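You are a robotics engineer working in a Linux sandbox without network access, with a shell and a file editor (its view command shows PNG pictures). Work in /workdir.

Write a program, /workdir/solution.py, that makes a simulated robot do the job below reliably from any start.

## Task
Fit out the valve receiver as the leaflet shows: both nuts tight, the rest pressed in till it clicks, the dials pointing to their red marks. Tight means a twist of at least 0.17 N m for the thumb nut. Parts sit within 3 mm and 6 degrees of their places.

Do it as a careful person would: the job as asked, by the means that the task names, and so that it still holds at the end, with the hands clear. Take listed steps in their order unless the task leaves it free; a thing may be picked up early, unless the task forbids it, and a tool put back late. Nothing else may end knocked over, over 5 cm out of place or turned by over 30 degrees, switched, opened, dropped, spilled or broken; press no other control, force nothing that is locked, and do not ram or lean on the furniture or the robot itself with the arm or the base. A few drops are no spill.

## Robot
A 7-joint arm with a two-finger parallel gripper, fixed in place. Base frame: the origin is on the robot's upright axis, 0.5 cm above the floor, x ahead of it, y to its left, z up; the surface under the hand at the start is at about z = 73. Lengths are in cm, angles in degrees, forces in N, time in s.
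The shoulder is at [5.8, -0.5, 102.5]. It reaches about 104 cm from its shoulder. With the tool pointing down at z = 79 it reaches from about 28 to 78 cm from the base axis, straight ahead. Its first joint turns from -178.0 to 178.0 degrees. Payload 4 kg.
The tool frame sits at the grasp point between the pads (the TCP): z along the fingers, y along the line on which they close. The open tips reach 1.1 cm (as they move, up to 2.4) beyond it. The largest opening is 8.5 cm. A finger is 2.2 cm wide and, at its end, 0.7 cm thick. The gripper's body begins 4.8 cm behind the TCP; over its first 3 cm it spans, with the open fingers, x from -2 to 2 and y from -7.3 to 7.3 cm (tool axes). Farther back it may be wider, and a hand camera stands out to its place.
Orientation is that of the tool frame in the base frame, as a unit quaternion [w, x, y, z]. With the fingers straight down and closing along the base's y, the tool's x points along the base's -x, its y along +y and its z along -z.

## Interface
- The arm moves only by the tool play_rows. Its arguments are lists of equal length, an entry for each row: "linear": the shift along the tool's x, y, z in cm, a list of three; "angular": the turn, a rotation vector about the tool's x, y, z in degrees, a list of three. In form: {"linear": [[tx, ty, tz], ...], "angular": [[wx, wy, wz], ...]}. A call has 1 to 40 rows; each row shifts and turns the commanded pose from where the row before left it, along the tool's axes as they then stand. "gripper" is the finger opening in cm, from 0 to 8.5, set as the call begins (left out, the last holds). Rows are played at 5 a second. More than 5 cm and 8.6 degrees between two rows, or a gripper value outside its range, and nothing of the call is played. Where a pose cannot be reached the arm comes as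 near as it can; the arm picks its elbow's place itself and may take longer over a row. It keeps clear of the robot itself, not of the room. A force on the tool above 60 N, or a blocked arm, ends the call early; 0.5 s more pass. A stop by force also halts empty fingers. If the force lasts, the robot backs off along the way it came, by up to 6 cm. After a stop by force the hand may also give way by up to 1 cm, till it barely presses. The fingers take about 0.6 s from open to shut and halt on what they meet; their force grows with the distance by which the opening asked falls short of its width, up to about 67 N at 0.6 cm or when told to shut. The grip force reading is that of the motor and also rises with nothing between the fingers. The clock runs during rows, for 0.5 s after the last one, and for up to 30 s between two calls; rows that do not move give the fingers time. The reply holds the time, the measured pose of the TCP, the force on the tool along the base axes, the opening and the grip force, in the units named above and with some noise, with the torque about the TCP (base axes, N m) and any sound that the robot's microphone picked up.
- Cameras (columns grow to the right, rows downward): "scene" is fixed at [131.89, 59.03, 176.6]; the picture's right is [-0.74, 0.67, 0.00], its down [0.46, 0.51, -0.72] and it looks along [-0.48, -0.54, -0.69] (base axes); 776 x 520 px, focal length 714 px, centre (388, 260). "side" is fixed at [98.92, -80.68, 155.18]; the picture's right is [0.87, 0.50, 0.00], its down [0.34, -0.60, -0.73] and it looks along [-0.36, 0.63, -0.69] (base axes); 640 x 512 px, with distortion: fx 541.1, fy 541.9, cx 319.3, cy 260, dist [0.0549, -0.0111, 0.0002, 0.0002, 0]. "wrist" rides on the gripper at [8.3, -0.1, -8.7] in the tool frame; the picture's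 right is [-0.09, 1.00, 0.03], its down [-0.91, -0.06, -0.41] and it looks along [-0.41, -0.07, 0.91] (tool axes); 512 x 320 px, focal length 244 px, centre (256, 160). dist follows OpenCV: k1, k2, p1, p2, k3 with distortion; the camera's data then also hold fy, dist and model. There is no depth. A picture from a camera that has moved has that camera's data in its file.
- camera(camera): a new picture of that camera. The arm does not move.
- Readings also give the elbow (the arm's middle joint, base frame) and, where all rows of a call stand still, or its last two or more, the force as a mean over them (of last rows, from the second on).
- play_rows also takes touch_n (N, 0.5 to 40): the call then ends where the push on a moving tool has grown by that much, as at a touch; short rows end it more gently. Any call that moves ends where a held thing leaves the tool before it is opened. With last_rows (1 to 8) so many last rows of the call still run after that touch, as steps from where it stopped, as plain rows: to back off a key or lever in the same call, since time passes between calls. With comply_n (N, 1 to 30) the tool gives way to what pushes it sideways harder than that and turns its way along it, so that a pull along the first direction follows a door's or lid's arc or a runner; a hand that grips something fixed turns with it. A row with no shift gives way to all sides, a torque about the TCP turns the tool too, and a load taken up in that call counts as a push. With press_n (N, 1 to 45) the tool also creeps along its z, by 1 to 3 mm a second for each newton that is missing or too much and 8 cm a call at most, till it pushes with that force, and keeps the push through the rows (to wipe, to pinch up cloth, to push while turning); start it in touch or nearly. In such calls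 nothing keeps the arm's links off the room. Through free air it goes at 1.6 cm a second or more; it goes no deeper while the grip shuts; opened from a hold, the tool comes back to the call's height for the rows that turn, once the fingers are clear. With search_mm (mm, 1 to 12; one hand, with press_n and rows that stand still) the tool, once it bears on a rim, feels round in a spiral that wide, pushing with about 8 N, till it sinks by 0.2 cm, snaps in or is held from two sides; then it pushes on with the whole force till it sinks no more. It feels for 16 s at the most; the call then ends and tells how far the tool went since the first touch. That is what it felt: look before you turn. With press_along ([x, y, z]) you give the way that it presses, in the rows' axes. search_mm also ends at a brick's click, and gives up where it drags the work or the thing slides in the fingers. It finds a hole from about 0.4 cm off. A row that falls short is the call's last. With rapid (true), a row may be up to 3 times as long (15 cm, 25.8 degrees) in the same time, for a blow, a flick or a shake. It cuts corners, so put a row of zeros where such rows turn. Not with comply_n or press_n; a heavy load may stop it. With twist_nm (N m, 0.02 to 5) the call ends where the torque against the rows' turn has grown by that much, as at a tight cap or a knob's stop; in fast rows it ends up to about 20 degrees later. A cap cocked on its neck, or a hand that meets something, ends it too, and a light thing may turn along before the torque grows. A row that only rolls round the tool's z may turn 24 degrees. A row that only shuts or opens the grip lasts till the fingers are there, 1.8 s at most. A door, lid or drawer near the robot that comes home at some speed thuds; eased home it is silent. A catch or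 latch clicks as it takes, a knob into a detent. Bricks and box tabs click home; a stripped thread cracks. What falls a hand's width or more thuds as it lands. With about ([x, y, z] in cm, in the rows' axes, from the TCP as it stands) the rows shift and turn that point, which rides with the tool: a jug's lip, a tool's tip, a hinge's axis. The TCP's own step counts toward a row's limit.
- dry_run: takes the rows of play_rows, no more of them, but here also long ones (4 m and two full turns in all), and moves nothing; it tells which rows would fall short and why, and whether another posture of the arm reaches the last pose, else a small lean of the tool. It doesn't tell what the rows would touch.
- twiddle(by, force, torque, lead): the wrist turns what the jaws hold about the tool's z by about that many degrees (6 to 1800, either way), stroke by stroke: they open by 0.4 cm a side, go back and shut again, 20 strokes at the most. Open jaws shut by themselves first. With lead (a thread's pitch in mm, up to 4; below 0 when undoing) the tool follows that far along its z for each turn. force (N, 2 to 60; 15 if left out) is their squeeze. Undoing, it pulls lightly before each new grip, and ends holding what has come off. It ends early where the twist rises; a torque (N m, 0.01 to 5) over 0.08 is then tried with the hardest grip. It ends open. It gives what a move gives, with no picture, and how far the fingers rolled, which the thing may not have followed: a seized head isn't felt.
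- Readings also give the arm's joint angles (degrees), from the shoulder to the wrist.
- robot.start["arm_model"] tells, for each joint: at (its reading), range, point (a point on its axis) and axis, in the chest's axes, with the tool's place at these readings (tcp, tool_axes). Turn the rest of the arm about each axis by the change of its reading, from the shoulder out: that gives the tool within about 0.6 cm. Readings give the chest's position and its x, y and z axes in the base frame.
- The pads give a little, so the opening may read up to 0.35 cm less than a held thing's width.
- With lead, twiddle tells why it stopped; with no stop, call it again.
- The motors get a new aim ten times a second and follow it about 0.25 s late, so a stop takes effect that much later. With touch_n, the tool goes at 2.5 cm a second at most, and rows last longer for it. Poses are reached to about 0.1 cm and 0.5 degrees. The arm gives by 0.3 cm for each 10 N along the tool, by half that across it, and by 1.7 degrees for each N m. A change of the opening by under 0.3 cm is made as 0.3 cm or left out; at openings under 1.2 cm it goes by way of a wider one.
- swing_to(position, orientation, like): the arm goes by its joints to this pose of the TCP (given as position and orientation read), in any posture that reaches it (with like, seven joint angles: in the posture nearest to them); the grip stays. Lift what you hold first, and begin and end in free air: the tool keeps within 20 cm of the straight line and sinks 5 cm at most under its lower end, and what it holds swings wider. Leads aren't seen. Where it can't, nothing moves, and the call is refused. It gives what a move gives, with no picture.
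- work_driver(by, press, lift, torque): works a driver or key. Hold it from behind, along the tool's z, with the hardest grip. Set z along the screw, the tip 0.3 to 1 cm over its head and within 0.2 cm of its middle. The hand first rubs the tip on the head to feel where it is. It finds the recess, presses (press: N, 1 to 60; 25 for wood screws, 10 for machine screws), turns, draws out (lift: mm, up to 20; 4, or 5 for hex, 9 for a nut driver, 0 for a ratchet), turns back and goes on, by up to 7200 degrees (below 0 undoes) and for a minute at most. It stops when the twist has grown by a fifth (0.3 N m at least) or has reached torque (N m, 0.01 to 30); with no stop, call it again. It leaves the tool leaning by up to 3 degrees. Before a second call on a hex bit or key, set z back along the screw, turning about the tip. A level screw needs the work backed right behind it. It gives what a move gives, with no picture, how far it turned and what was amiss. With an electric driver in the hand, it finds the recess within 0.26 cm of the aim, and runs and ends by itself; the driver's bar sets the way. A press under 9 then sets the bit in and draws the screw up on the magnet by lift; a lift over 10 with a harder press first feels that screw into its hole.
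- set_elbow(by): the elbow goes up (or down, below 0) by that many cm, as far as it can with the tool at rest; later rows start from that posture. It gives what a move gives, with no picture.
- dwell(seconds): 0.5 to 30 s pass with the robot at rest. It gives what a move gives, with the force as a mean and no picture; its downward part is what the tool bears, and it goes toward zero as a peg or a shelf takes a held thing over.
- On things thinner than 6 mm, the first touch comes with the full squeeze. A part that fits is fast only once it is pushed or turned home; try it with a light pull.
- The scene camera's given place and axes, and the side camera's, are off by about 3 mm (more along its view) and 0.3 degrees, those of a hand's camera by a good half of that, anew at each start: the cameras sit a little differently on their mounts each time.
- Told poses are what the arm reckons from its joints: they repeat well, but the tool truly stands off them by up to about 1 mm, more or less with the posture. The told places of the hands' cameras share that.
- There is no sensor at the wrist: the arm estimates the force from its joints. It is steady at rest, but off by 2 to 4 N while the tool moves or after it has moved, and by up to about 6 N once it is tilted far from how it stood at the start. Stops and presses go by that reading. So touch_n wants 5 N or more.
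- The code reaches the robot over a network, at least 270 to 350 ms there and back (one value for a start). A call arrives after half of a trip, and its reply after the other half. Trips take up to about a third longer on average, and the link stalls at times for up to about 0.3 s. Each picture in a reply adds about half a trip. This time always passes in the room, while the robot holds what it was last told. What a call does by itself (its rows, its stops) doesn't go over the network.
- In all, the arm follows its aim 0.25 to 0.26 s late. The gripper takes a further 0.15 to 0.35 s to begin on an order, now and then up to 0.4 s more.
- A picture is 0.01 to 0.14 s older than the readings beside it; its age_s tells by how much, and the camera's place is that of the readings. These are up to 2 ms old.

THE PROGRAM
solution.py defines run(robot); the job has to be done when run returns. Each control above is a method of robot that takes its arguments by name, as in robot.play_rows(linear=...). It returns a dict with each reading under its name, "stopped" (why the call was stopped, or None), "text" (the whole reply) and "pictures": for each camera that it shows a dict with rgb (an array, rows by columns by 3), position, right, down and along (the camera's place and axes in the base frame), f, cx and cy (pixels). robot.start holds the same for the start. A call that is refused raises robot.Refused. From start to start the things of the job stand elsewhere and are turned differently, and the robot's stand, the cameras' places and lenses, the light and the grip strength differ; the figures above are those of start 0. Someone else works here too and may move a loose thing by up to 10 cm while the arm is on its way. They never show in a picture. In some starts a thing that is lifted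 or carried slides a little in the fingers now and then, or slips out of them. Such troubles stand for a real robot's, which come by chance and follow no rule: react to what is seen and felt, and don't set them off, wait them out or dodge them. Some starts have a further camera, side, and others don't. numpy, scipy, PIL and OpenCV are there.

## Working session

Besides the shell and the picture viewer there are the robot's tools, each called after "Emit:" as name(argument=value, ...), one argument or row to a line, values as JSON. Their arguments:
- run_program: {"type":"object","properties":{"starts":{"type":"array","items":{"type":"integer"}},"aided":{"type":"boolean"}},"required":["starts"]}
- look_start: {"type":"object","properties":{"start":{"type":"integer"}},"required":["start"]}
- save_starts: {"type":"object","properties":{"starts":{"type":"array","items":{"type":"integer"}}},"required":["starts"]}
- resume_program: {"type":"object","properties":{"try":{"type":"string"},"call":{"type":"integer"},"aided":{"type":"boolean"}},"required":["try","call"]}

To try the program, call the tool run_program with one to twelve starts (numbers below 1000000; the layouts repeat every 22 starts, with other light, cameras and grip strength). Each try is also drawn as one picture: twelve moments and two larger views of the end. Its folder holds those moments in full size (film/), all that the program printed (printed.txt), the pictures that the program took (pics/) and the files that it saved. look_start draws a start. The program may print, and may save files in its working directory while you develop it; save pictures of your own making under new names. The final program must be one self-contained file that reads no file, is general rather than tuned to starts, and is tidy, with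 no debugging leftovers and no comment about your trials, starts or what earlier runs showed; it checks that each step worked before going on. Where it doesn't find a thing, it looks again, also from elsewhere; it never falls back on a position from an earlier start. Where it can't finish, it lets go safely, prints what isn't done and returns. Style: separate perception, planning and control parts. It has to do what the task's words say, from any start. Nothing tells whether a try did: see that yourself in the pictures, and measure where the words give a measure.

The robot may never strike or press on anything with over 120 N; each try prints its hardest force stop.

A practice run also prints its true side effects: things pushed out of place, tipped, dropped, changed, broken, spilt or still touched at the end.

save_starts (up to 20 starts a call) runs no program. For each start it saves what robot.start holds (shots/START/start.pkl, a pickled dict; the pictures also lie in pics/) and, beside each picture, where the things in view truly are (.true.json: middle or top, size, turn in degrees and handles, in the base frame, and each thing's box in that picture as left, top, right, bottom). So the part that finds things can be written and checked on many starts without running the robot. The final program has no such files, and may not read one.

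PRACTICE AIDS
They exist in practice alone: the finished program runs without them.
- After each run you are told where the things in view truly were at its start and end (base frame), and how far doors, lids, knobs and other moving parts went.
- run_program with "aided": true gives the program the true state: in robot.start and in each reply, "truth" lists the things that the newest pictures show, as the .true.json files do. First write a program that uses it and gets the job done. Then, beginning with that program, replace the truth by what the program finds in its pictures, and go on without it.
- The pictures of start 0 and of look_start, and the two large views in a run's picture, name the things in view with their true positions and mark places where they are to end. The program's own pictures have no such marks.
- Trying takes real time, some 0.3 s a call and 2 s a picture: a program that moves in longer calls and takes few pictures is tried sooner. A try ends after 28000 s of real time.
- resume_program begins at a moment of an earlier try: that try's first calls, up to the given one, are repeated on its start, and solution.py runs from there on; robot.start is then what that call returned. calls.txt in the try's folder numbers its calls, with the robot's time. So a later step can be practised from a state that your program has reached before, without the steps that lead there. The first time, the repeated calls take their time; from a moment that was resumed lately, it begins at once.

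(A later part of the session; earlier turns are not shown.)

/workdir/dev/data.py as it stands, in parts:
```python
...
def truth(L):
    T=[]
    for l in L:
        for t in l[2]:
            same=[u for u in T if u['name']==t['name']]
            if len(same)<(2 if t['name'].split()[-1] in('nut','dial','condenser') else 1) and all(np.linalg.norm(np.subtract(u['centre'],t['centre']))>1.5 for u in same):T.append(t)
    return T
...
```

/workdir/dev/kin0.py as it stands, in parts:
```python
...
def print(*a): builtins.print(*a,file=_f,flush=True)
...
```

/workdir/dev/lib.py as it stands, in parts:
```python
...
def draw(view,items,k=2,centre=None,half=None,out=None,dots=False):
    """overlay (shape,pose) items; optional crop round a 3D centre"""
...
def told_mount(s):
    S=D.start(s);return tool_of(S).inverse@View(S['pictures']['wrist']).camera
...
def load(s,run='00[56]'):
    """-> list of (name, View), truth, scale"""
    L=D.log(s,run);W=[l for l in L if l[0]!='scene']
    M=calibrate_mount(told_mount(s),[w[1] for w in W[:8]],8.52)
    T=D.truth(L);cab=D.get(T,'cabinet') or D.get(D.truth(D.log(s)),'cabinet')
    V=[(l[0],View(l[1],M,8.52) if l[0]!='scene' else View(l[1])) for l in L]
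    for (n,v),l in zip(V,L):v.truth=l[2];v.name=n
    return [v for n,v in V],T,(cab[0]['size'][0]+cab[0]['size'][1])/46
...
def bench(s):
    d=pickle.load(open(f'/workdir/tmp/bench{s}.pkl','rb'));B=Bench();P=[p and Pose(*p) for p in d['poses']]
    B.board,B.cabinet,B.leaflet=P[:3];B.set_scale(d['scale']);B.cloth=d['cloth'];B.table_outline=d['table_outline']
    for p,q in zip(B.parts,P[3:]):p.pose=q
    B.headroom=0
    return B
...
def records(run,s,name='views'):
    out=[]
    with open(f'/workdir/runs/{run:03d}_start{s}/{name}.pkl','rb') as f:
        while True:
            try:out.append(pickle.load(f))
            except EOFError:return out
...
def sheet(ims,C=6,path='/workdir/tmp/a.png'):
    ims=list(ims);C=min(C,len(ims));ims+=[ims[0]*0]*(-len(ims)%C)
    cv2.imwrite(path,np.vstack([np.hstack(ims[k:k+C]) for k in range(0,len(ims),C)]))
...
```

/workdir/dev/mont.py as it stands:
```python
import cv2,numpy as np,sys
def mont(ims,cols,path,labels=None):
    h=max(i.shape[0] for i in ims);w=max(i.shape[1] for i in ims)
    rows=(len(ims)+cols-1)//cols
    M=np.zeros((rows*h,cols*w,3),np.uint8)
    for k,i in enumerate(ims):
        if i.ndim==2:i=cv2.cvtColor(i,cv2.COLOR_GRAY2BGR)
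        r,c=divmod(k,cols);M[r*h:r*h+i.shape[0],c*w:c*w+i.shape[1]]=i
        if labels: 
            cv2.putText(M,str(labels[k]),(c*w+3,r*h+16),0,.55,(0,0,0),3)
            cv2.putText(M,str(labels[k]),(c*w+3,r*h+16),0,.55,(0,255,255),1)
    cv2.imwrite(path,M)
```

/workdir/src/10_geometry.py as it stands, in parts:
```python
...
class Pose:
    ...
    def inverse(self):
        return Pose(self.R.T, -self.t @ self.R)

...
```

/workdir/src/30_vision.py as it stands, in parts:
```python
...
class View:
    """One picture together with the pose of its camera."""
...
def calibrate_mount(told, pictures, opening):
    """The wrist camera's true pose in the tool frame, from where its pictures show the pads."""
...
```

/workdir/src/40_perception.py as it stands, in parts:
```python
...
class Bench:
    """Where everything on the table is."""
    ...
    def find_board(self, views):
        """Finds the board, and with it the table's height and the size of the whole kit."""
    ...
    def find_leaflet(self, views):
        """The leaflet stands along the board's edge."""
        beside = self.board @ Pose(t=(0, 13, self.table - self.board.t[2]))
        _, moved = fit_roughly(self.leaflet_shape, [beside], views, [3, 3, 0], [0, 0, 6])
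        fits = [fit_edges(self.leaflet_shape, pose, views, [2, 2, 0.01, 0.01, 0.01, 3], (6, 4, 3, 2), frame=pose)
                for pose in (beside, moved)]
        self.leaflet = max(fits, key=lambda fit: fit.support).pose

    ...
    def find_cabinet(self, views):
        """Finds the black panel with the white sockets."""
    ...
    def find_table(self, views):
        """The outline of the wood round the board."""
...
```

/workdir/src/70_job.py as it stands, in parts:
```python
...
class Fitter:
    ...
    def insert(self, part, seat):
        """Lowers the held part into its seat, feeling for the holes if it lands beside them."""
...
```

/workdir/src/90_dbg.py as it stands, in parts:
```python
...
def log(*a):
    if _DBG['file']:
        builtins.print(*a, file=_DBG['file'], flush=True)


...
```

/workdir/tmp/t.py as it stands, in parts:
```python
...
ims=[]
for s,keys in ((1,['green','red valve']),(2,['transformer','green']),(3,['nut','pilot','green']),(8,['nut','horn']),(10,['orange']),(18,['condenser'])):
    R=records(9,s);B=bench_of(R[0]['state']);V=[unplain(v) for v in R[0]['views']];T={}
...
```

```bash
cd /workdir && cat src/60_control.py src/70_job.py
```

```text
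# ======================================================================================
# Control: moving the hand
# ======================================================================================


class Trouble(Exception):
    """A step that did not work."""


def rows_between(start, goal, step, angle):
    """The shifts and turns, in the tool's axes, of rows that lead evenly from one pose to another."""
    spin = turn_vector(start.R.T @ goal.R)
    count = int(max(norm(goal.t - start.t) / step, norm(spin) / angle)) + 1
    return [((goal.t - start.t) / count @ start.R @ R, spin / count)
            for R in turn(np.outer(np.arange(count) / count, spin))]


STILL = (0 * Z, 0 * Z)


class Hand:
    """The robot's controls, and what it last reported."""

    def __init__(self, robot):
        self.robot, self.arm = robot, Arm(robot.start)
        self.part = self.hold = None
        self.clicks = 0
        self.note(robot.start)
        told = self.tool.inverse @ View(self.picture("wrist")).camera
        self.mount = Mount(told, told)

    def note(self, reply):
        """Takes in a reply; returns why the call was stopped, or an empty text."""
        self.tool = Pose(Rotation.from_quat(np.roll(reply["orientation"], -1)).as_matrix(), reply["position"])
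        self.joints = np.array(reply["joint angles"])
        self.opening = reply["grip_width"]
        self.force = np.array(reply.get("mean force", reply["contact_force"]))
        self.torque = np.array(reply["torque"])
        self.listen(reply)
        if self.hold:
            part = self.part
            part.pose = self.tool @ self.hold.pose
            if self.opening < 0.5:
                part.last_seen, part.pose = (part.last_seen + part.middle) / 2, None
                self.part = self.hold = None
                raise Trouble("it slipped out of the fingers")
            part.last_seen = part.middle
        return reply.get("stopped") or ""

    def listen(self, reply):
        self.clicks += any(sound in str(reply.get("heard")) for sound in ("snap", "click"))

    def picture(self, camera):
        reply = self.robot.camera(camera=camera)
        self.listen(reply)
        return reply["pictures"][camera]

    def look(self):
        return View(self.picture("wrist"), self.mount, self.opening)

    def play(self, rows, **options):
        """Plays rows; returns why they were stopped, or an empty text."""
        options = {name: np.asarray(value).tolist() for name, value in options.items()}
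        for first in range(0, len(rows), 40):
            linear, angular = np.swapaxes(rows[first:first + 40], 0, 1).tolist()
            if stopped := self.note(self.robot.play_rows(linear=linear, angular=angular, **options)):
                return stopped
        return ""

    def move(self, goal, step=3.0, angle=8.0, **options):
        """Moves straight to a pose. A stop for a thing that has left the fingers is no reason to stay."""
        for _ in range(3):
            stopped = self.play(rows_between(self.tool, goal, step, angle), **options)
            if "left the tool" not in stopped:
                break
        return stopped

    def grip(self, opening):
        self.play([STILL] * 2, gripper=np.clip(opening, 0, 8.5))

    def release(self, opening):
        """Opens the fingers and draws them off the part."""
        self.part = self.hold = None
        self.grip(opening)
        self.move(self.tool.shifted(way_out(self.tool) * HOVER), 1.0)

    def orbit(self, centre, angle, step, sink=0.0, **options):
        """Turns about the z axis of a pose in the tool frame, and sinks along it."""
        count = int(np.ceil(abs(angle) / step))
        rows = [(-centre.axis * sink / count, centre.axis * angle / count)] * count
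        return self.play([STILL] * ("gripper" in options) + rows, about=centre.t, **options)

    def swing(self, joints):
        """Goes to a posture by the joints; where the robot finds no such way, by rows along the same path."""
        path = self.arm.chain(np.linspace(self.joints, joints, 12))[2]
        try:
            stopped = self.note(self.robot.swing_to(
                position=path[-1].t.tolist(), like=joints.tolist(),
                orientation=np.roll(Rotation.from_matrix(path[-1].R).as_quat(), 1).tolist()))
        except self.robot.Refused:
            log('SWING REFUSED', self.joints.round(), joints.round(), path[-1].t)  #dbg
            stopped = self.play([row for k in range(11) for row in rows_between(path[k], path[k + 1], 4, 8)])
        if stopped:
            raise Trouble(f"the arm was stopped on its way: {stopped}")

    def travel(self, room, goal, wrist_way):
        """Goes up as far as needed, swings over the goal and comes down to it."""
        load = self.hold.pose(self.part.shape.skin(0.8)[0]) if self.hold else np.empty((0, 3))
        route = room.route(self.tool, self.joints, goal, wrist_way, self.opening, load)
        if route is None:
            raise Trouble("no clear way for the arm")
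        above, end = route
        if norm(above.t - self.tool.t) > 0.5:
            self.move(above)
        for joints in room.swing_legs(self.joints, end):
            self.swing(joints)
        if norm(goal.t - self.tool.t) > 0.5 and (stopped := self.move(goal, 2.0)):
            raise Trouble(f"the hand was stopped on its way down: {stopped}")


# ======================================================================================
# The job
# ======================================================================================

PITCH = 0.08


class Fitter:
    def __init__(self, robot):
        self.hand, self.bench = Hand(robot), Bench()

    def room(self, but=None):
        return Room(self.hand.arm, self.bench, but)

    def aim_camera(self, room, point, distance, others=()):
        hand = self.hand
        viewpoint = room.viewpoint(hand.mount.true, point, distance, hand.joints, hand.opening, others)
        if viewpoint:
            hand.travel(room, *viewpoint)

    def look_at(self, room, point, distance, others=()):
        self.aim_camera(room, point, distance, others)
        return self.hand.look()

    def survey(self):
        hand, bench = self.hand, self.bench
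        rough = spot_board([View(hand.picture("scene"))])
        room, pictures = self.room(), []
        for along in (-40, -24, -8, 8, 24, 40):
            self.aim_camera(room, rough(X * along), 40)
            pictures.append(hand.picture("wrist"))
        hand.mount = calibrate_mount(hand.mount.told, pictures, hand.opening)
        views = [View(picture, hand.mount, hand.opening) for picture in pictures]
        if not bench.find_fixtures(views):
            raise Trouble("the board and the cabinet were not found")
        views = self.sweep(-8, 31)
        bench.find_parts(bench.parts, views, bench.board.t, (58, 34))
        bench.headroom = 0
        report(self, 'survey', views)  #dbg

    def sweep(self, across, distance):
        """A row of views along the board."""
        room, board = self.room(), self.bench.board
        ends = sorted((-42, 42), key=lambda x: norm(board(X * x) - self.hand.tool.t))
        return [self.look_at(room, board(X * x + Y * across), distance) for x in np.linspace(*ends, 6)]

    def look_round(self, point, distance):
        """Two views of a point from different sides."""
        room, views = self.room(), []
        for _ in range(2):
            views.append(self.look_at(room, point, distance, views))
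        return views

    def search(self, part):
        """Looks for a lost part round the place where it was last seen, then all over the table."""
        def found(views, centre, half):
            for on_cabinet in (False, True):
                bench.find_parts([part for part in bench.parts if not part.pose], views, centre, half, on_cabinet)
            report(self, 'search', views[:2], part)  #dbg
            return part.pose

        bench = self.bench
        if part.last_seen is not None:
            below = np.append(part.last_seen[:2], bench.floor(part.last_seen))
            if found(self.look_round(below, 28), below, 28):
                return
        if not found(self.sweep(4, 24) + self.sweep(-16, 24), bench.board.t, (64, 40)):
            raise Trouble("it is nowhere to be seen")

    def inspect(self, part):
        """Measures a loose part from close by."""
        for _ in range(2):
            if not part.pose:
                self.search(part)
            views = self.look_round(part.middle, 13 + part.shape.radius)
            self.bench.refit(part, views)
            report(self, 'inspect', views, part)  #dbg
            if part.pose:
                return
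        raise Trouble("it is not where it seemed to be")

    def take(self, part, stance):
        hand, bench, hold = self.hand, self.bench, stance.hold
        hand.grip(stance.opening)
        hand.travel(self.room(), stance.tool.shifted(way_out(stance.tool) * HOVER), stance.wrist_way)
        view, screens = hand.look(), bench.screens(part, part.middle)
        pose = fit_edges(part.shape, stance.part, [view], [0.1, 0.1, 0.02, 0.3, 0.3, 0.5, 0.015], screens=screens,
                         frame=Pose(t=part.middle)).pose
        log('hover shift', pose(part.shape.middle) - part.middle)  #dbg
        part.pose = pose
        report(self, 'hover', [view], part)  #dbg
        if quality(part.shape, pose, [view], screens) < GONE:
            raise Trouble("it has moved")
        tool = pose @ hold.pose.inverse
        if hand.move(tool, 0.4, touch_n=7) and norm(hand.tool.t - tool.t) > 0.4:
            hand.release(stance.opening)
            raise Trouble("the fingers met something")
        log('grasp error', tool.inverse(hand.tool.t))  #dbg
        hold = Hold(hand.tool.inverse @ pose, hold.contact, hold.width)
        hand.grip(0)
        log('width', hand.opening, 'for', hold.width)  #dbg
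        if hand.opening < 0.5:
            hand.release(stance.opening)
            raise Trouble("the fingers closed on nothing")
        hold.width, hold.expected = hand.opening + 0.1, squeezed(part, hold)
        hand.part, hand.hold = part, hold
        hand.move(hand.tool.shifted(Z * HOVER), 0.8)
        view = hand.look()
        refit_hold(part, hold, view)
        report(self, 'lifted', [view], part)  #dbg

    def lay_down(self, stance):
        hand, part = self.hand, self.hand.part
        hand.travel(self.room(part), stance.tool.shifted(Z * HOVER), stance.wrist_way)
        hand.move(stance.tool.shifted(Z * 0.05), 0.4, touch_n=7)
        hand.release(stance.opening)

    def line_up(self, part, stance):
        """Brings the held part just over its seat; returns the seat's pose."""
        hand, bench, hold = self.hand, self.bench, self.hand.hold
        on_cabinet = bench.cabinet.inverse @ stance.part
        hand.travel(self.room(part), stance.tool.shifted(Z * HOVER), stance.wrist_way)
        for height in (0.8, 0.25):
            view = hand.look()
            refit_hold(part, hold, view)
            if not bench.refit_cabinet(view, stance.part.t):
                raise Trouble("the cabinet is not where it was")
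            report(self, 'seat', [view], part)  #dbg
            seat = bench.cabinet @ on_cabinet
            hand.move(seat.shifted(seat.axis * (part.kind.depth * bench.scale + height)) @ hold.pose.inverse, 0.5, 4)
        return seat

    def insert(self, part, seat):
        """Lowers the held part into its seat, feeling for the holes if it lands beside them."""
        def height():
            return seat.inverse(part.pose.t)[2]

        def where():  #dbg
            now = seat.inverse @ part.pose  #dbg
            return f'{now.t} {turn_vector(now.R)}'  #dbg
        self.where = where  #dbg
        hand, depth = self.hand, part.kind.depth * self.bench.scale
        log('before', where())  #dbg
        above, entered, home = (seat.shifted(seat.axis * h) @ hand.hold.pose.inverse for h in (depth + 0.2, depth - 0.3, -0.3))
        hand.play(rows_between(hand.tool, above, 0.3, 2) + rows_between(above, entered, 0.07, 1)
                  + rows_between(entered, home, 0.12, 1), touch_n=6)
        log('touched', where())  #dbg
        if height() > depth - 0.45:
            report(self, 'stuck', [hand.look()], part)  #dbg
            hand.play([STILL] * 10, press_n=10, search_mm=3, press_along=-seat.axis @ hand.tool.R)
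            log('searched', where())  #dbg
        report(self, 'in', [hand.look()], part)  #dbg
        return height() < depth - 0.45

    def press(self, seat, clicks):
        """Pushes ever harder along a seat's axis until there is a click, and eases off again."""
        hand = self.hand
        outward, pushed = unit((hand.tool.t - hand.arm.shoulder) * [1, 1, 0]), 6
        for force in (14, 22, 32, 45, 45):
            if hand.clicks > clicks:
                break
            sideways = (hand.force - seat.axis * (hand.force @ seat.axis)) * (pushed > 6) - 0.4 * (force - pushed) * outward
            hand.play([(0.02 * sideways / 3 @ hand.tool.R, 0 * Z)] * 3 + [STILL] * 3, press_n=force,
                      press_along=-seat.axis @ hand.tool.R)
            pushed = force
            log('pressed', force, self.where(), hand.force)  #dbg
        log('CLICK' if hand.clicks > clicks else 'NO CLICK', pushed)  #dbg
        hand.play([(0.008 * (pushed - 6) * outward / 3 @ hand.tool.R, 0 * Z)] * 3 + [STILL] * 2, press_n=3,
                  press_along=-seat.axis @ hand.tool.R)
        log('eased', self.where(), hand.force)  #dbg
        return hand.clicks > clicks

    def seat_part(self, part, stance, seat):
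        hand, clicks = self.hand, self.hand.clicks
        pose = self.line_up(part, stance)
        if not self.insert(part, pose) and hand.clicks == clicks:
            hand.move(hand.tool.shifted(pose.axis * HOVER), 1.0)
            raise Trouble("it did not go in")
        if part.kind is not NUT:
            part.fast = self.press(pose, clicks)
        hand.release(stance.opening)
        part.seat = seat
        view = hand.look()
        self.bench.refit_cabinet(view, pose.t, loose=True)
        report(self, 'done', [view], part)  #dbg

    def planner(self, part, seat):
        return Planner(self.hand.arm, self.hand.mount.true.t, self.bench, part, self.bench.place(self.bench.cabinet, seat))

    def tighten(self, part):
        nut_experiment(self, part)  #dbg

    def advance(self, part, seat, attempt):
        """Takes a part one stage further on the way to its seat."""
        hand = self.hand
        if not hand.hold:
            self.inspect(part)
            self.taken = self.planner(part, seat).taking()
            if not np.isfinite(self.taken.cost):
                raise Trouble("no way to take it")
            log('plan', getattr(self.taken, 'note', 'direct'), '%.1f' % self.taken.cost, 'lean', angle_between(self.taken.tool.axis, -Z).round(), self.taken.hold.contact, self.taken.opening)  #dbg
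            self.take(part, self.taken)
            self.tries = 2 * self.taken.direct
        planner = self.planner(part, seat)
        if self.tries:
            self.tries -= 1
            for hold in (hand.hold, self.taken.hold):
                stance = planner.seating(hold)
                log('seating %.1f' % stance.cost, 'lean', angle_between(stance.tool.axis, -Z).round())  #dbg
                if np.isfinite(stance.cost):
                    return self.seat_part(part, stance, seat)
        self.put_away(planner)

    def put_away(self, planner):
        stances = (planner.laying_down(hold) for hold in (self.hand.hold, self.taken.hold))
        self.lay_down(next((stance for stance in stances if np.isfinite(stance.cost)), self.taken))

    def work(self):
        self.survey()
        for part, (_, seat) in zip(self.bench.parts, sum(STEPS, [])):
            if skipped(self, part, seat): continue  #dbg
            for attempt in range(5):
                try:
                    mark(self, part, attempt)  #dbg
                    self.advance(part, seat, attempt)
                    if part.seat and part.kind is NUT:
                        self.tighten(part)
                except (Trouble, self.hand.robot.Refused) as trouble:
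                    log('TROUBLE', trouble)  #dbg
                    if 'no way' in str(trouble) or 'nowhere' in str(trouble): break  #dbg
                if part.seat:
                    break
            if self.hand.hold:
                try:
                    self.put_away(self.planner(part, seat))
                except Trouble:
                    self.hand.release(8.5)
        self.hand.move(self.hand.arm.raised(self.hand.tool, 15))


def run(robot):
    robot = Spy(robot)  #dbg
    Fitter(robot).work()
```

```bash
cd /workdir && cat src/90_dbg.py src/91_dbg_exp.py dev/lib.py dev/build.py dev/ed.py dev/brief.py dev/show.py
```

```text
import os, time, pickle, builtins
np.set_printoptions(precision=2, suppress=True, linewidth=220, legacy='1.25')
_DBG = dict(file=None, truth=None, calls=0, time=0.0, n=0)


def log(*a):
    if _DBG['file']:
        builtins.print(*a, file=_DBG['file'], flush=True)


class Spy:
    KNOWN = ('text', 'time', 'position', 'orientation', 'contact_force', 'torque', 'grip_width', 'grasp_force', 'joint angles', 'elbow',
             'chest position', 'chest axes', 'truth', 'pictures', "joints allow a turn about the tool's z of", 'mean force')

    def __init__(self, robot):
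        self._r, self.start, self.Refused = robot, robot.start, robot.Refused
        _DBG['file'] = open('log.txt', 'w')
        _DBG['t0'] = time.time()

    def __getattr__(self, name):
        def call(**k):
            short = {a: (np.round(b, 2).tolist() if not isinstance(b, (str, bool)) else b) for a, b in k.items() if a not in ('linear', 'angular', 'position', 'orientation', 'like', 'press_along', 'about')}
            if 'linear' in k:
                short = dict(n=len(k['linear']), d=np.sum(k['linear'], 0).round(2).tolist(), **short)
            try:
                r = getattr(self._r, name)(**k)
            except self.Refused as e:
                log('   .', name, 'REFUSED', e)
                raise
            finally:
                _DBG['calls'] += 1
            if r.get('truth'):
                _DBG['truth'] = r['truth']
            if name != 'camera' and 'position' in r:
                _DBG['time'] = r['time']
                ex = {a: (b.split(';')[0] if isinstance(b, str) else b) for a, b in r.items() if a not in self.KNOWN and b is not None and not a.startswith('stopped in')}
                if 'like' in k and np.abs(np.array(k['like']) - r['joint angles']).max() > 8:
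                    ex['WANTED'] = np.round(k['like'])
                log('   .', _DBG['calls'], r['time'], name[:5], short, 'p', r['position'], 'F', r.get('mean force', r['contact_force']), 'T', r['torque'], 'g', r['grip_width'], r['grasp_force'],
                    'q', np.round(r['joint angles']).astype(int).tolist(), ex or '')
            return r
        return call


def truth_of(part):
    key = {'orange coil': 'orange', 'green coil': 'green', 'pilot light': 'pilot', 'thumb nut': 'nut'}.get(part.kind.name, part.kind.name)
    ts = [t for t in _DBG['truth'] or [] if key in t['name']]
    if not ts or part.pose is None:
        return ''
    t = min(ts, key=lambda t: norm(t['centre'] - part.middle))
    return f"true-est {np.array(t['centre']) - part.middle} tilt {t['tilt']}/{angle_between(part.pose.axis, Z):.0f} yaw {t['yaw']}/{heading(part.pose.R[:, 0]):.0f}"


def overlay(view, items, centre=None, half=None, out=400):
    if centre is not None:
        u = view.project(np.array(centre)); k = out / 2 / (half * view.focal / norm(centre - view.camera.t)); off = out / 2 - k * u; size = (out, out)
    else:
        k, off, size = 1, np.zeros(2), tuple(map(int, view.size))
    im = cv2.warpAffine(view.rgb[..., ::-1].copy(), np.array([[k, 0, off[0]], [0, k, off[1]]], float), size, flags=cv2.INTER_CUBIC)
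    for n, (sh, po) in enumerate(items):
        t = Tracing(sh, po, view, items[:1] if n else ())
        for a, b in zip(view.project(po(t.points - t.spans * .2)) * k + off, view.project(po(t.points + t.spans * .2)) * k + off):
            if max(abs(a).max(), abs(b).max()) < 5000:
                cv2.line(im, tuple((a * 16).astype(int)), tuple((b * 16).astype(int)), (0, 255, 0) if n else (255, 0, 255), 1, cv2.LINE_AA, 4)
    return im


def plain(view):
    return dict(rgb=view.rgb, f=view.focal, centre=view.centre, camera=(view.camera.R, view.camera.t), opening=view.opening,
                tool=(view.tool.R, view.tool.t) if hasattr(view, 'tool') else None)


def state(fitter):
    B = fitter.bench
    return dict(scale=B.scale, table=B.table, cloth=B.cloth, table_outline=B.table_outline, seats=[p.seat for p in B.parts],
                poses=[p and (p.R, p.t) for p in [B.board, B.cabinet, B.leaflet] + [p.pose for p in B.parts]],
                mount=[(m.R, m.t) for m in (fitter.hand.mount.told, fitter.hand.mount.true)], joints=fitter.hand.joints, shoulder=fitter.hand.arm.shoulder)


def report(fitter, tag, views, part=None):
    if not _DBG['file']:
        return
    B = fitter.bench
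    _DBG['n'] += 1
    name = f"d{_DBG['n']:03d}_{tag}" + ('_' + part.kind.name.replace(' ', '') if part else '')
    if part is None:
        for p in B.parts:
            log('  ', p.kind.name, 'q %.2f' % p.quality, truth_of(p))
        ims = [overlay(v, B.screens()) for v in views]
        ims += [ims[0] * 0] * (-len(ims) % 3)
        im = np.vstack([np.hstack(ims[k:k + 3]) for k in range(0, len(ims), 3)])
    elif part.pose is None:
        log(name, 'not found')
        im = np.hstack([overlay(v, []) for v in views])
    else:
        log(name, 'q %.2f' % quality(part.shape, part.pose, views, B.screens(part, part.middle)), truth_of(part))
        im = np.hstack([overlay(v, [(part.shape, part.pose), (B.cabinet_shape, B.cabinet), (B.holder_shape, B.board)], part.middle, part.shape.radius + 2.5) for v in views])
    cv2.imwrite(name + '.jpg', im)
    with open('views.pkl', 'ab') as f:
        pickle.dump(dict(name=name, part=part and B.parts.index(part), state=state(fitter), truth=_DBG['truth'],
                         views=[{**plain(v), 'rgb': cv2.imencode('.jpg', v.rgb, [cv2.IMWRITE_JPEG_QUALITY, 96, cv2.IMWRITE_JPEG_SAMPLING_FACTOR, cv2.IMWRITE_JPEG_SAMPLING_FACTOR_444])[1]} for v in views]), f)


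def mark(fitter, part, attempt):
    log(f"== {part.kind.name} attempt {attempt} call {_DBG['calls']} t {_DBG['time']:.0f} cpu {time.process_time():.0f} wall {time.time() - _DBG['t0']:.0f}")
    with open('states.pkl', 'ab') as f:
        pickle.dump((_DBG['calls'], state(fitter)), f)


def skipped(fitter, part, seat):
    if part.kind is not NUT:
        return False
    B = fitter.bench
    d = {y: norm((B.place(B.cabinet, (12, y, 0, 0)).t - fitter.hand.arm.shoulder)[:2]) for y in (5, -5)}
    return d[seat[1]] < d[-seat[1]]


def nut_state(fitter, part):
    fitter.hand.look()
    T = _DBG['truth'] or []
    ns = sorted([t for t in T if 'nut' in t['name']], key=lambda t: norm(t['centre'] - part.middle))[:1]
    return ' '.join(f"{t['name'][-7:]} {t['centre']} yaw {t['yaw']}" for t in ns + [t for t in T if 'cabinet' in t['name']])


def nut_experiment(self, part):
    hand = self.hand
    stance, span = self.planner(part, part.seat).stroke()
    centre, width = stance.hold.pose, stance.hold.width
    lean = angle_between(centre.axis, -Z)
    log('stroke', stance.cost, span, 'lean', lean, stance.hold.contact)
    if not np.isfinite(stance.cost):
        return
    hand.grip(width + 0.9)
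    hand.travel(self.room(), stance.tool.shifted(Z * HOVER), stance.wrist_way)
    view = hand.look()
    before = self.bench.cabinet
    self.bench.refit_cabinet(view, stance.part.t)
    tool = self.bench.cabinet @ before.inverse @ stance.tool
    hand.move(tool.shifted(Z * 0.45), 0.5)
    total = 0
    stops = 0
    while total < 2900:
        start = hand.tool
        stopped = hand.orbit(centre, -span, 8.5, sink=PITCH * span / 360 * (total < 2000), gripper=width - 0.3, twist_nm=0.22)
        turned = (-turn_vector(hand.tool.R @ start.R.T)[2] + 5) % 360 - 5
        total += turned
        log('NUT', round(turned), round(total), stopped[:60], 'T', hand.torque, 'F', hand.force, nut_state(self, part))
        if stopped:
            stops += 1
            if total > 1300 and stops > 1 or stops > 14:
                break
        hand.orbit(centre, max(turned, 1) if stopped else span, 20, gripper=width + 0.9, rapid=True)
    hand.orbit(centre, max(turned, 1) if stopped else 1, 20, gripper=width + 0.9, rapid=True)
    log('NUT open', 'T', hand.torque, nut_state(self, part))
    hand.grip(0)
    log('NUT shut', 'T', hand.torque, nut_state(self, part))
    for k in range(10):
        hand.orbit(centre, -2.5, 1.25, **(dict(press_n=20, press_along=-centre.axis) if k >= 4 else {}))
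        log('NUT step', k, 'T', hand.torque, 'F', hand.force, nut_state(self, part))
    hand.play([STILL] * 4, press_n=2, press_along=-centre.axis)
    hand.release(width + 0.9)
    view = hand.look()
    if not self.bench.refit_cabinet(view, stance.part.t, loose=True):
        self.bench.find_cabinet(self.look_round(self.bench.cabinet.t, 32))
"""exec the src files into this module"""
import os
os.environ['OMP_NUM_THREADS']='1';os.environ['OPENBLAS_NUM_THREADS']='1'
import glob,sys,time,pickle
sys.path.insert(0,'/workdir/dev')
for _f in sorted(glob.glob('/workdir/src/*.py')): exec(compile(open(_f).read(),_f,'exec'))
import data as D
from mont import mont
def draw(view,items,k=2,centre=None,half=None,out=None,dots=False):
    """overlay (shape,pose) items; optional crop round a 3D centre"""
    if centre is not None:
        u=view.project(np.array(centre));h=half*view.focal/norm(centre-view.camera.t);k=out/2/h;off=out/2-k*u;size=(out,out)
    else: off=np.array([k/2-.5]*2);size=tuple(int(x*k) for x in view.size)
    im=cv2.warpAffine(view.rgb[...,::-1].copy(),np.array([[k,0,off[0]],[0,k,off[1]]]),size,flags=cv2.INTER_CUBIC)
    for n,(sh,po) in enumerate(items):
        P,S,M,C=sh.outline(po.inverse(view.camera.t));ok=view.shows(po(P))
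        for a,b,o in zip(view.project(po(P-S*.25))*k+off,view.project(po(P+S*.25))*k+off,ok):
            if max(abs(a).max(),abs(b).max())<5000:cv2.line(im,tuple((a*16).astype(int)),tuple((b*16).astype(int)),(255,0,255) if o else (0,255,0),1,cv2.LINE_AA,4)
    return im
def tool_of(r):
    q=r['orientation'];return Pose(Rotation.from_quat([q[1],q[2],q[3],q[0]]).as_matrix(),r['position'])
def told_mount(s):
    S=D.start(s);return tool_of(S).inverse@View(S['pictures']['wrist']).camera
_cache={}
def load(s,run='00[56]'):
    """-> list of (name, View), truth, scale"""
    L=D.log(s,run);W=[l for l in L if l[0]!='scene']
    M=calibrate_mount(told_mount(s),[w[1] for w in W[:8]],8.52)
    T=D.truth(L);cab=D.get(T,'cabinet') or D.get(D.truth(D.log(s)),'cabinet')
    V=[(l[0],View(l[1],M,8.52) if l[0]!='scene' else View(l[1])) for l in L]
    for (n,v),l in zip(V,L):v.truth=l[2];v.name=n
    return [v for n,v in V],T,(cab[0]['size'][0]+cab[0]['size'][1])/46
def param_fit(fn,par,inst,free=None,reaches=(3,2,2,1.5,1.5,1.2,1.2),scale_sd=1e-4,spacing=.25,damp=.15):
    """inst: list of [pose,views,scale]; par dict updated in place"""
    free=free or list(par)
    for reach in reaches:
        n=len(free);H=np.eye(n)/damp**2;g=np.zeros(n);sup=[]
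        sh=Shape(fn(par),1,spacing);eps=1e-6
        shs=[Shape(fn({**par,k:par[k]+eps}),1,spacing) for k in free]
        for x in shs:x.hides=lambda p,e:sh._last
        oh=sh.hides
        def hid(p,e): sh._last=oh(p,e);return sh._last
        sh.hides=hid
        back=[]
        for I in inst:
            pose,views,s=I;J=[];r=[];w=[];ll=0
            for v in views:
                eye=pose.inverse(v.camera.t)/s
                P,S,M,C=sh.outline(eye);keep=v.shows(pose(P*s))
                if keep.sum()<3:continue
                try:dP=np.stack([(x.outline(eye)[0]-P)/eps for x in shs],1)[keep]*s@pose.R.T
                except Exception as e:continue
                t=Tracing.__new__(Tracing);t.view=v;t.points=P[keep]*s;t.spans=S[keep]*s;t.trust=np.where(C[keep],.4,1);t.materials=M[keep]
                m,ra,le,cl=t.match(pose,reach);Q=pose(t.points)-pose.t
                J.append(np.c_[ra,np.radians(np.cross(Q,ra)),dot(ra,Q),dot(dP,ra[:,None])]);r.append(m)
                wd=max(.5*reach,.8);w.append(le*cl/(1+(m/wd)**2)**2/wd**2);ll+=le.sum()
            if not J:continue
            J=np.vstack(J);r=np.concatenate(r);w=np.concatenate(w);A=(J.T*w)@J;b=(J.T*w)@r;sup.append(w.sum()*wd**2/ll)
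            A[:7,:7]+=np.diag(np.array([.3,.3,.3,3,3,3,scale_sd])**-2.);Ai=np.linalg.inv(A[:7,:7])
            H+=A[7:,7:]-A[7:,:7]@Ai@A[:7,7:];g+=b[7:]-A[7:,:7]@Ai@b[:7];back.append((I,Ai,A[:7,7:],b[:7]))
        d=np.linalg.solve(H,g)
        for k,x in zip(free,d):par[k]+=x
        for I,Ai,B,b in back:
            x=Ai@(b-B@d);I[0]=Pose(turn(x[3:6])@I[0].R,I[0].t+x[:3]);I[2]*=1+x[6]
    print({k:round(float(par[k]),3) for k in par},'support',np.round(np.mean(sup),3))
def bench(s):
    d=pickle.load(open(f'/workdir/tmp/bench{s}.pkl','rb'));B=Bench();P=[p and Pose(*p) for p in d['poses']]
    B.board,B.cabinet,B.leaflet=P[:3];B.set_scale(d['scale']);B.cloth=d['cloth'];B.table_outline=d['table_outline']
    for p,q in zip(B.parts,P[3:]):p.pose=q
    B.headroom=0
    return B
def unplain(d):
    v=View.__new__(View);v.rgb=cv2.imdecode(d['rgb'],1);v.focal=d['f'];v.centre=d['centre'];v.camera=Pose(*d['camera']);v.opening=d['opening'];v.size=np.array(v.rgb.shape[1::-1]);v.votes={}
    if d['tool']:v.tool=Pose(*d['tool'])
    return v
def bench_of(d):
    B=Bench();P=[p and Pose(*p) for p in d['poses']]
    B.board,B.cabinet,B.leaflet=P[:3];B.set_scale(d['scale']);B.cloth=d['cloth'];B.table_outline=d['table_outline'];B.headroom=0
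    for p,q,s in zip(B.parts,P[3:],d['seats']):p.pose=q;p.seat=s
    return B
def records(run,s,name='views'):
    out=[]
    with open(f'/workdir/runs/{run:03d}_start{s}/{name}.pkl','rb') as f:
        while True:
            try:out.append(pickle.load(f))
            except EOFError:return out
def rec(run,s,n):
    r=[r for r in records(run,s) if r['name'].startswith(f'd{n:03d}')][0];B=bench_of(r['state'])
    return B,(B.parts[r['part']] if r['part'] is not None else None),[unplain(v) for v in r['views']],r
def starts_of(run):return sorted(int(d.split('start')[1]) for d in glob.glob(f'/workdir/runs/{run:03d}_start*'))
def sheet(ims,C=6,path='/workdir/tmp/a.png'):
    ims=list(ims);C=min(C,len(ims));ims+=[ims[0]*0]*(-len(ims)%C)
    cv2.imwrite(path,np.vstack([np.hstack(ims[k:k+C]) for k in range(0,len(ims),C)]))
def tag(im,text):
    cv2.putText(im,text,(3,14),0,.45,(0,255,255),1,cv2.LINE_AA);return im
def key_of(kind):return {'orange coil':'orange','green coil':'green','pilot light':'pilot','thumb nut':'nut'}.get(kind.name,kind.name)
"""python dev/build.py [final] [extra files appended]"""
import glob,sys
final='final' in sys.argv
text=''
for f in sorted(glob.glob('/workdir/src/*.py'))+[a for a in sys.argv[1:] if a.endswith('.py')]:
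    if final and 'dbg' in f:continue
    text+=''.join(l for l in open(f) if not(final and '#dbg' in l))
compile(text,'solution.py','exec');open('/workdir/solution.py','w').write(text);print(text.count('\n'),'lines')
def sub(p,a,b,n=1):
    import glob
    p=glob.glob('/workdir/src/'+str(p)+'*')[0];s=open(p).read();assert a in s,(p,a);open(p,'w').write(s.replace(a,b,n))
def between(p,a,b,new):
    """replace from the start of a up to (not including) b; b None = end of file"""
    import glob
    p=glob.glob('/workdir/src/'+str(p)+'*')[0];s=open(p).read();i=s.index(a);j=len(s) if b is None else s.index(b,i+1);open(p,'w').write(s[:i]+new+s[j:])
import sys,re
# usage: brief.py RUN_START [kind filter] ; one line per attempt
run,s=sys.argv[1].split('_'); flt=sys.argv[2] if len(sys.argv)>2 else ''
out=[]
for l in open(f'/workdir/runs/{int(run):03d}_start{s}/log.txt'):
    l=re.sub(r' +',' ',l.rstrip()).replace('[ ','[').replace(' ]',']')
    if l.startswith('=='):
        m=re.match(r'== (.*) attempt (\d+) call (\d+) t (\d+)',l); out.append(f'{m[1]}#{m[2]} c{m[3]} t{m[4]}:')
    elif not out: continue
    elif l.startswith(' .'):
        for k in ('REFUSED','WANTED'):
            if k in l: out[-1]+=' '+k+';'
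        m=re.search(r"'heard': '([^']*)'",l)
        if m and m[1]!='snap': out[-1]+=' HEARD '+m[1]+';'
    elif l.startswith('plan'): out[-1]+=' '+' '.join(l.split()[1:5])+';'
    elif l.startswith('seating'): out[-1]+=' '+l.replace('seating','S')+';'
    elif l.startswith('hold'):
        if 'SLID' in l: out[-1]+=' SLID;'
    elif l.startswith('cabinet'):
        v=[float(x) for x in re.findall(r'-?\d+\.\d*',l)]
        if max(map(abs,v[:3]))>0.25 or max(map(abs,v[3:6]))>1 or v[6]<.35: out[-1]+=f' CAB{v[:3]} {v[5]} s{v[6]};'
    elif l.startswith(('touched','searched','eased')): out[-1]+=' '+l[0]+l[l.index('['):l.index(']')+1]+';'
    elif l.startswith(('CLICK','NO CLICK','TROUBLE','!')): out[-1]+=' '+l+';'
    elif re.match(r'd\d+_inspect',l): out[-1]+=' '+l[:4]+(' q'+l.split()[2] if ' q ' in l else ' lost')+';'
    elif re.match(r'd\d+_done',l):
        m=re.search(r'true-est (.*)',l); out[-1]+=' '+l[:4]+' q'+l.split()[2]+' '+(m[1] if m else '')
for o in out:
    if re.search(flt,o): print(o)
"""python dev/show.py RUN_START:n,n-m [more] -> tmp/a.png ; env W=tile size, C=columns"""
import sys,glob,cv2,os,numpy as np
W=int(os.environ.get('W',300));C=int(os.environ.get('C',4));ims=[]
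for a in sys.argv[1:]:
    r,ns=a.split(':');run,st=r.split('_')
    for n in ns.split(','):
        lo,hi=(n.split('-')*2)[:2] if '-' in n else (n,n)
        for k in range(int(lo),int(hi)+1):
            for f in glob.glob(f'/workdir/runs/{int(run):03d}_start{st}/d{k:03d}_*.jpg'):
                im=cv2.imread(f)
                tiles=[im[:,j:j+400] for j in range(0,im.shape[1],400)] if im.shape[0]==400 else [np.pad(im[:,j:j+512],((96,96),(0,0),(0,0))) for j in range(0,im.shape[1],512)] if im.shape[0]==320 else [im]
                for t in tiles:
                    t=cv2.resize(t,(W,W),interpolation=cv2.INTER_AREA);cv2.putText(t,st+':'+os.path.basename(f)[1:-4],(3,14),0,.45,(0,255,255),1,cv2.LINE_AA);ims.append(t)
C=min(C,len(ims));ims+=[ims[0]*0]*(-len(ims)%C)
cv2.imwrite('/workdir/tmp/a.png',np.vstack([np.hstack(ims[k:k+C]) for k in range(0,len(ims),C)]))
```

View /workdir/start0/pics/000_scene.png

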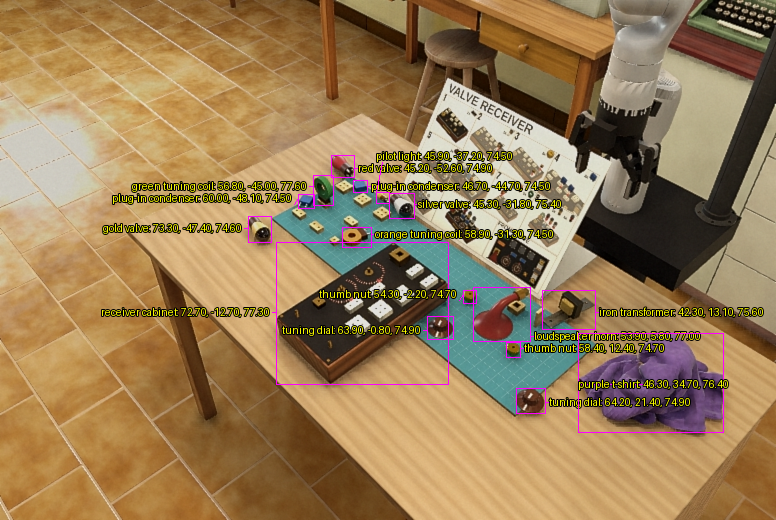

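```bash
cd /workdir && cat dev/testsurvey.py dev/testplan.py dev/both.sh dev/data.py; ls runs | tr '\n' ' '; du -sh runs; df -h /workdir | tail -1
```

```text
from lib import *
KEY={'orange coil':'orange','green coil':'green','pilot light':'pilot','thumb nut':'nut'}
def check(B,T,verbose=False):
    out=[]
    for p in B.parts:
        ts=D.get(T,KEY.get(p.kind.name,p.kind.name))
        if p.pose is None:out.append(f'{p.kind.name} MISSING');continue
        if not ts:out.append(f'{p.kind.name} no truth');continue
        t=min(ts,key=lambda t:norm(t['centre']-p.middle));d=norm(t['centre']-p.middle);dt=angle_between(p.pose.axis,Z)-t['tilt']
        if d>.5 or abs(dt)>15 or verbose:out.append(f'{p.kind.name} d={d:.1f} tilt {t["tilt"]}{dt:+.0f} q={p.quality:.2f}')
    return out
if __name__=='__main__':
  for s in map(int,sys.argv[1:]) if sys.argv[1:] else D.STARTS:
    V,T,sc=load(s);W=[v for v in V if v.name=='survey'];B=Bench();t=time.time();ok=B.survey(W)
    b=D.get(T,'board')[0];c=D.get(T,'cabinet')[0]
    print(s,ok,f'{time.time()-t:.1f}s',B.cabinet and round(norm(B.cabinet(-2*sc*Z)-c['centre']),1),round(quality(B.cabinet_shape,B.cabinet,B.views_of(B.cabinet.t,W,[])),2),round(quality(B.cabinet_shape,B.cabinet@Pose(t=X*5.5*sc),B.views_of(B.cabinet.t,W,[])),2),ok and check(B,T),'minq %.2f'%min([p.quality for p in B.parts if p.pose] or [0]),flush=True)
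    pickle.dump(dict(scale=B.scale,table=B.table,cloth=B.cloth,table_outline=B.table_outline,poses=[p and (p.R,p.t) for p in [B.board,B.cabinet,B.leaflet]+[p.pose for p in B.parts]]),open(f'/workdir/tmp/bench{s}.pkl','wb'))
    if len(sys.argv)==2:mont([draw(v,[(p.shape,p.pose) for p in B.parts if p.pose]+B.screens()[:2],1.2) for v in W],2,'/workdir/tmp/a.png')
from lib import *
arm=Arm({'chest position':[0,0,102.48]})
for s in map(int,sys.argv[1:]):
    B=bench(s);seats=[seat for st in STEPS for _,seat in st];out=[];t=time.time()
    for p in B.parts:
        if p.pose:
            P=p.pose(p.shape.vertices);p.pose=p.pose.shifted(Z*max(0,(B.ground(P)-P[:,2]).max()))
    for p,seat in zip(B.parts,seats):
        goal=B.place(B.cabinet,seat)
        if p.pose is None:p.pose=goal;continue
        P=Planner(arm,np.array([8.3,0,-8.7]),B,p,goal);T=P.taking();n=p.kind.name[:5]
        if np.isfinite(T.cost):
            if T.cost>3:out.append(f'{n} {getattr(T,"note","d")[0]}{T.cost:.1f}')
        else:out.append(f'{n.upper()} X[goal {P.goal.best().cost:.1f} relay {P.relays[0][0]:.1f}]')
        p.pose=goal
    print(s,f'{time.time()-t:.0f}s',' '.join(out),flush=True)
python $1 1 2 3 4 5 6 29 8 31 10 11 > /workdir/tmp/o1 2>&1 & python $1 12 22 13 14 15 16 17 18 19 20 > /workdir/tmp/o2 2>&1; wait; cat /workdir/tmp/o1 /workdir/tmp/o2
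import pickle,glob,json,os,numpy as np,cv2,sys
np.set_printoptions(precision=2,suppress=True,linewidth=200)
STARTS=[1,2,3,4,5,6,29,8,31,10,11,12,22,13,14,15,16,17,18,19,20]
def log(s,run='00[56]'): return pickle.load(open(glob.glob(f'/workdir/runs/{run}_start{s}/log.pkl')[0],'rb'))
def start(s): return pickle.load(open(f'/workdir/shots/{s}/start.pkl','rb'))
def truth(L):
    T=[]
    for l in L:
        for t in l[2]:
            same=[u for u in T if u['name']==t['name']]
            if len(same)<(2 if t['name'].split()[-1] in('nut','dial','condenser') else 1) and all(np.linalg.norm(np.subtract(u['centre'],t['centre']))>1.5 for u in same):T.append(t)
    return T
def get(T,n): return [t for t in T if n in t['name']]
def ortho(c,o,yaw,s,x0,x1,y0,y1,k,grid=1):
    X,Y=np.meshgrid(np.arange(x0,x1,1/k),np.arange(y1,y0,-1/k));a=np.radians(yaw)
    P=np.stack([X*np.cos(a)-Y*np.sin(a),X*np.sin(a)+Y*np.cos(a),0*X],-1)*s+o-c['position'];z=P@c['along']
    im=cv2.remap(c['rgb'][...,::-1].copy(),(c['cx']-.5+c['f']*P@c['right']/z).astype('f4'),(c['cy']-.5+c['f']*P@c['down']/z).astype('f4'),cv2.INTER_CUBIC)
    for x in range(int(x0),int(x1)+1,grid):
        for y in range(int(y0),int(y1)+1,grid):
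            cv2.circle(im,(int((x-x0)*k),int((y1-y)*k)),2 if x%5==0 and y%5==0 else 1,(255,0,255) if x%5==0 and y%5==0 else (0,255,0),-1)
    return im
003_start0 004_start0 005_start1 005_start10 005_start11 005_start12 005_start2 005_start29 005_start3 005_start31 005_start4 005_start5 005_start6 005_start8 006_start13 006_start14 006_start15 006_start16 006_start17 006_start18 006_start19 006_start20 006_start22 007_start12 007_start14 007_start20 008_start6 009_start1 009_start10 009_start13 009_start14 009_start18 009_start2 009_start3 009_start8 1.5G	runs
/dev/vda        252G  3.0G   79G   4% /
```

```bash
cd /workdir/dev && cat > /workdir/tmp/dist.py <<'E'
import sys;sys.path.insert(0,'/workdir/dev')
from lib import *
k=7;im=np.full((90*k,140*k,3),255,np.uint8)
px=lambda p:(int((p[0]+70)*k),int((35-p[1])*k))
cv2.rectangle(im,px((-35,11.5)),px((35,-11.5)),(150,150,0),1)
for x in range(-70,71,10):cv2.putText(im,str(x),px((x,33)),0,.35,(0,0,0))
for y in range(-50,31,10):cv2.putText(im,str(y),px((-70,y)),0,.35,(0,0,0))
for s in D.STARTS:
    B=bench(s);T=D.truth(D.log(s))
    for t in T:
        p=B.board.inverse(np.array(t['centre']));n=t['name']
        key=[w for w in('valve','coil','condenser','pilot','nut','dial','horn','transformer','cabinet','shirt') if w in n]
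        if not key:continue
        c={'valve':(0,0,200),'coil':(0,140,255),'condenser':(255,0,0),'pilot':(0,190,190),'nut':(0,120,120),'dial':(0,40,90),'horn':(120,0,120),'transformer':(0,0,0),'cabinet':(0,160,0),'shirt':(255,0,255)}[key[0]]
        cv2.putText(im,key[0][0].upper() if key[0] in('cabinet',) else key[0][:2] if key[0][0]!='c' else key[0][:3],px(p),0,.35,c)
    cv2.putText(im,'R%d'%s,px(np.clip(B.board.inverse(np.array([6,0,73.])),[-66,-54,0],[66,30,0])),0,.4,(100,100,100))
cv2.imwrite('/workdir/tmp/a.png',im)
E
python /workdir/tmp/dist.py
```

```text
(no output)
```

View /workdir/tmp/a.png

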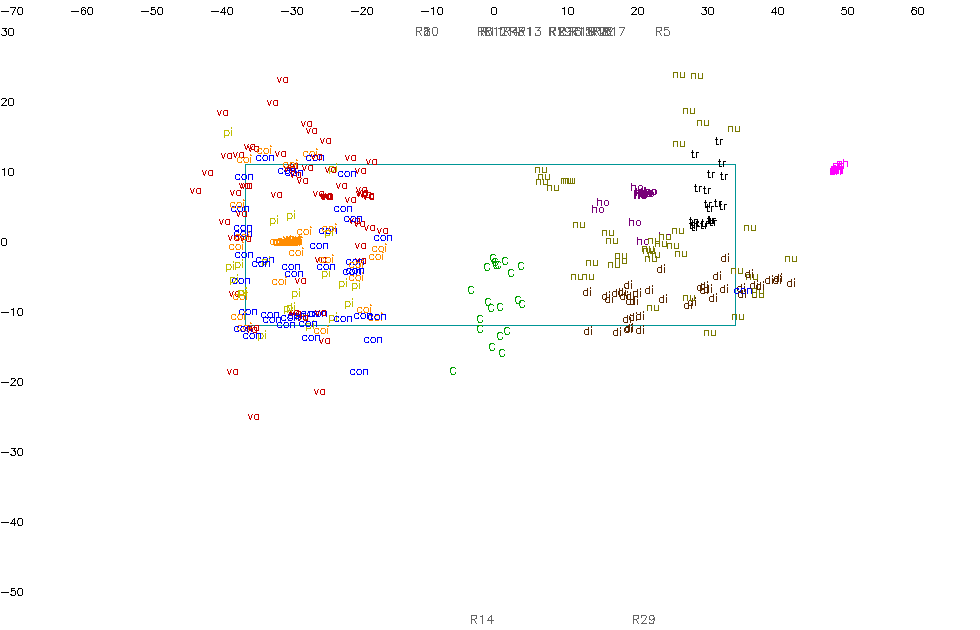

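```bash
cd /workdir && tail -5 runs/009_start13/printed.txt; cut -c1-200 runs/009_start13/log.txt | tail -8; ls runs/009_start13 runs/009_start13/pics; python - <<'E'
import sys;sys.path.insert(0,'/workdir/dev')
from lib import *
r=records(9,1)[0];print([t for t in r['truth'] if 'valve' in t['name']][:1])
E
```

```text
    self.survey()
    ~~~~~~~~~~~^^
  File "solution.py", line 1775, in survey
    raise Trouble("the board and the cabinet were not found")
<run_path>.Trouble: the board and the cabinet were not found
   . 3 2.0 play_ {'n': 2, 'd': [0.0, 0.01, -3.0]} p [31.58, 37.41, 105.83] F [-1.2, 3.1, -0.8] T [-0.62, -0.19, -0.02] g 8.51 0.0 q [55, 20, 0, 80, 0, 80, 124] 
   . 4 5.4 swing {} p [69.92, 17.97, 110.56] F [0.3, 2.6, -0.1] T [-0.56, 0.13, 0.08] g 8.51 0.1 q [9, 42, 0, 37, -14, 87, 80] 
   . 6 7.6 swing {} p [59.55, 28.65, 111.02] F [0.2, 1.7, -0.5] T [-0.21, -0.01, 0.07] g 8.51 0.1 q [22, 41, -1, 36, -10, 99, 94] 
   . 8 9.9 swing {} p [47.4, 39.09, 111.06] F [1.3, 0.5, -0.6] T [-0.2, 0.11, 0.07] g 8.51 0.0 q [38, 31, 0, 54, -10, 88, 81] 
   . 10 12.0 swing {} p [43.8, 44.6, 111.56] F [0.4, -0.4, -1.3] T [0.11, -0.01, -0.03] g 8.51 0.0 q [37, 37, 0, 46, -24, 95, 79] 
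   . 12 15.0 swing {} p [31.6, 55.01, 111.53] F [2.2, -0.7, 0.8] T [0.14, 0.05, 0.05] g 8.51 0.0 q [53, 35, -1, 50, -22, 87, 64] 
   . 14 17.3 swing {} p [19.48, 65.44, 111.48] F [0.3, -0.1, -0.3] T [0.09, -0.08, -0.1] g 8.51 0.1 q [69, 42, -1, 38, -18, 87, 48] 
runs/009_start13:
calls.txt
film
film.png
log.txt
pics
printed.txt
solution.py

runs/009_start13/pics:
000_scene.json
000_scene.png
000_side.json
000_side.png
000_wrist.json
000_wrist.png
001_wrist.json
001_wrist.png
002_scene.json
002_scene.png
005_wrist.json
005_wrist.png
008_wrist.json
008_wrist.png
010_wrist.json
010_wrist.png
013_wrist.json
013_wrist.png
015_wrist.json
015_wrist.png
018_wrist.json
018_wrist.png
[{'name': 'red valve', 'centre': [41.7, -30.5, 75.9], 'size': [3.4, 3.4, 8.0], 'yaw': -132.0, 'tilt': 85, 'foot_top_z': [73.3, 78.4]}]
```

```bash
cd /workdir && cat > tmp/t13.py <<'E'
import sys,json;sys.path.insert(0,'/workdir/dev')
from lib import *
def pic(n):
    d=json.load(open(f'/workdir/runs/009_start13/pics/{n}.json'));d['rgb']=cv2.imread(f'/workdir/runs/009_start13/pics/{n}.png')[...,::-1];return d
P=[pic(f'{k:03d}_wrist') for k in (5,8,10,13,15,18)]
M=calibrate_mount(told_mount(13),P,8.51);V=[View(p,M,8.51) for p in P]
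B=Bench();print(B.find_board(V),B.scale,B.board.t);B.find_table(V);B.find_leaflet(V)
import lib
oq=lib.quality
def q(*a):
    r=oq(*a);print('q',r,a[1].t,len(a[2]));B.tried=getattr(B,'tried',a[1]);return r
lib.quality=q
print(B.find_cabinet(V))
sheet([draw(v,[(B.board_shape,B.board),(B.cabinet_shape,B.tried)],1) for v in V],3)
E
python tmp/t13.py
```

```text
True 0.9541036305430299 [47.93 42.74 73.71]
q 0.3394585919995503 [48.94 47.94 78.97] 2
False
```

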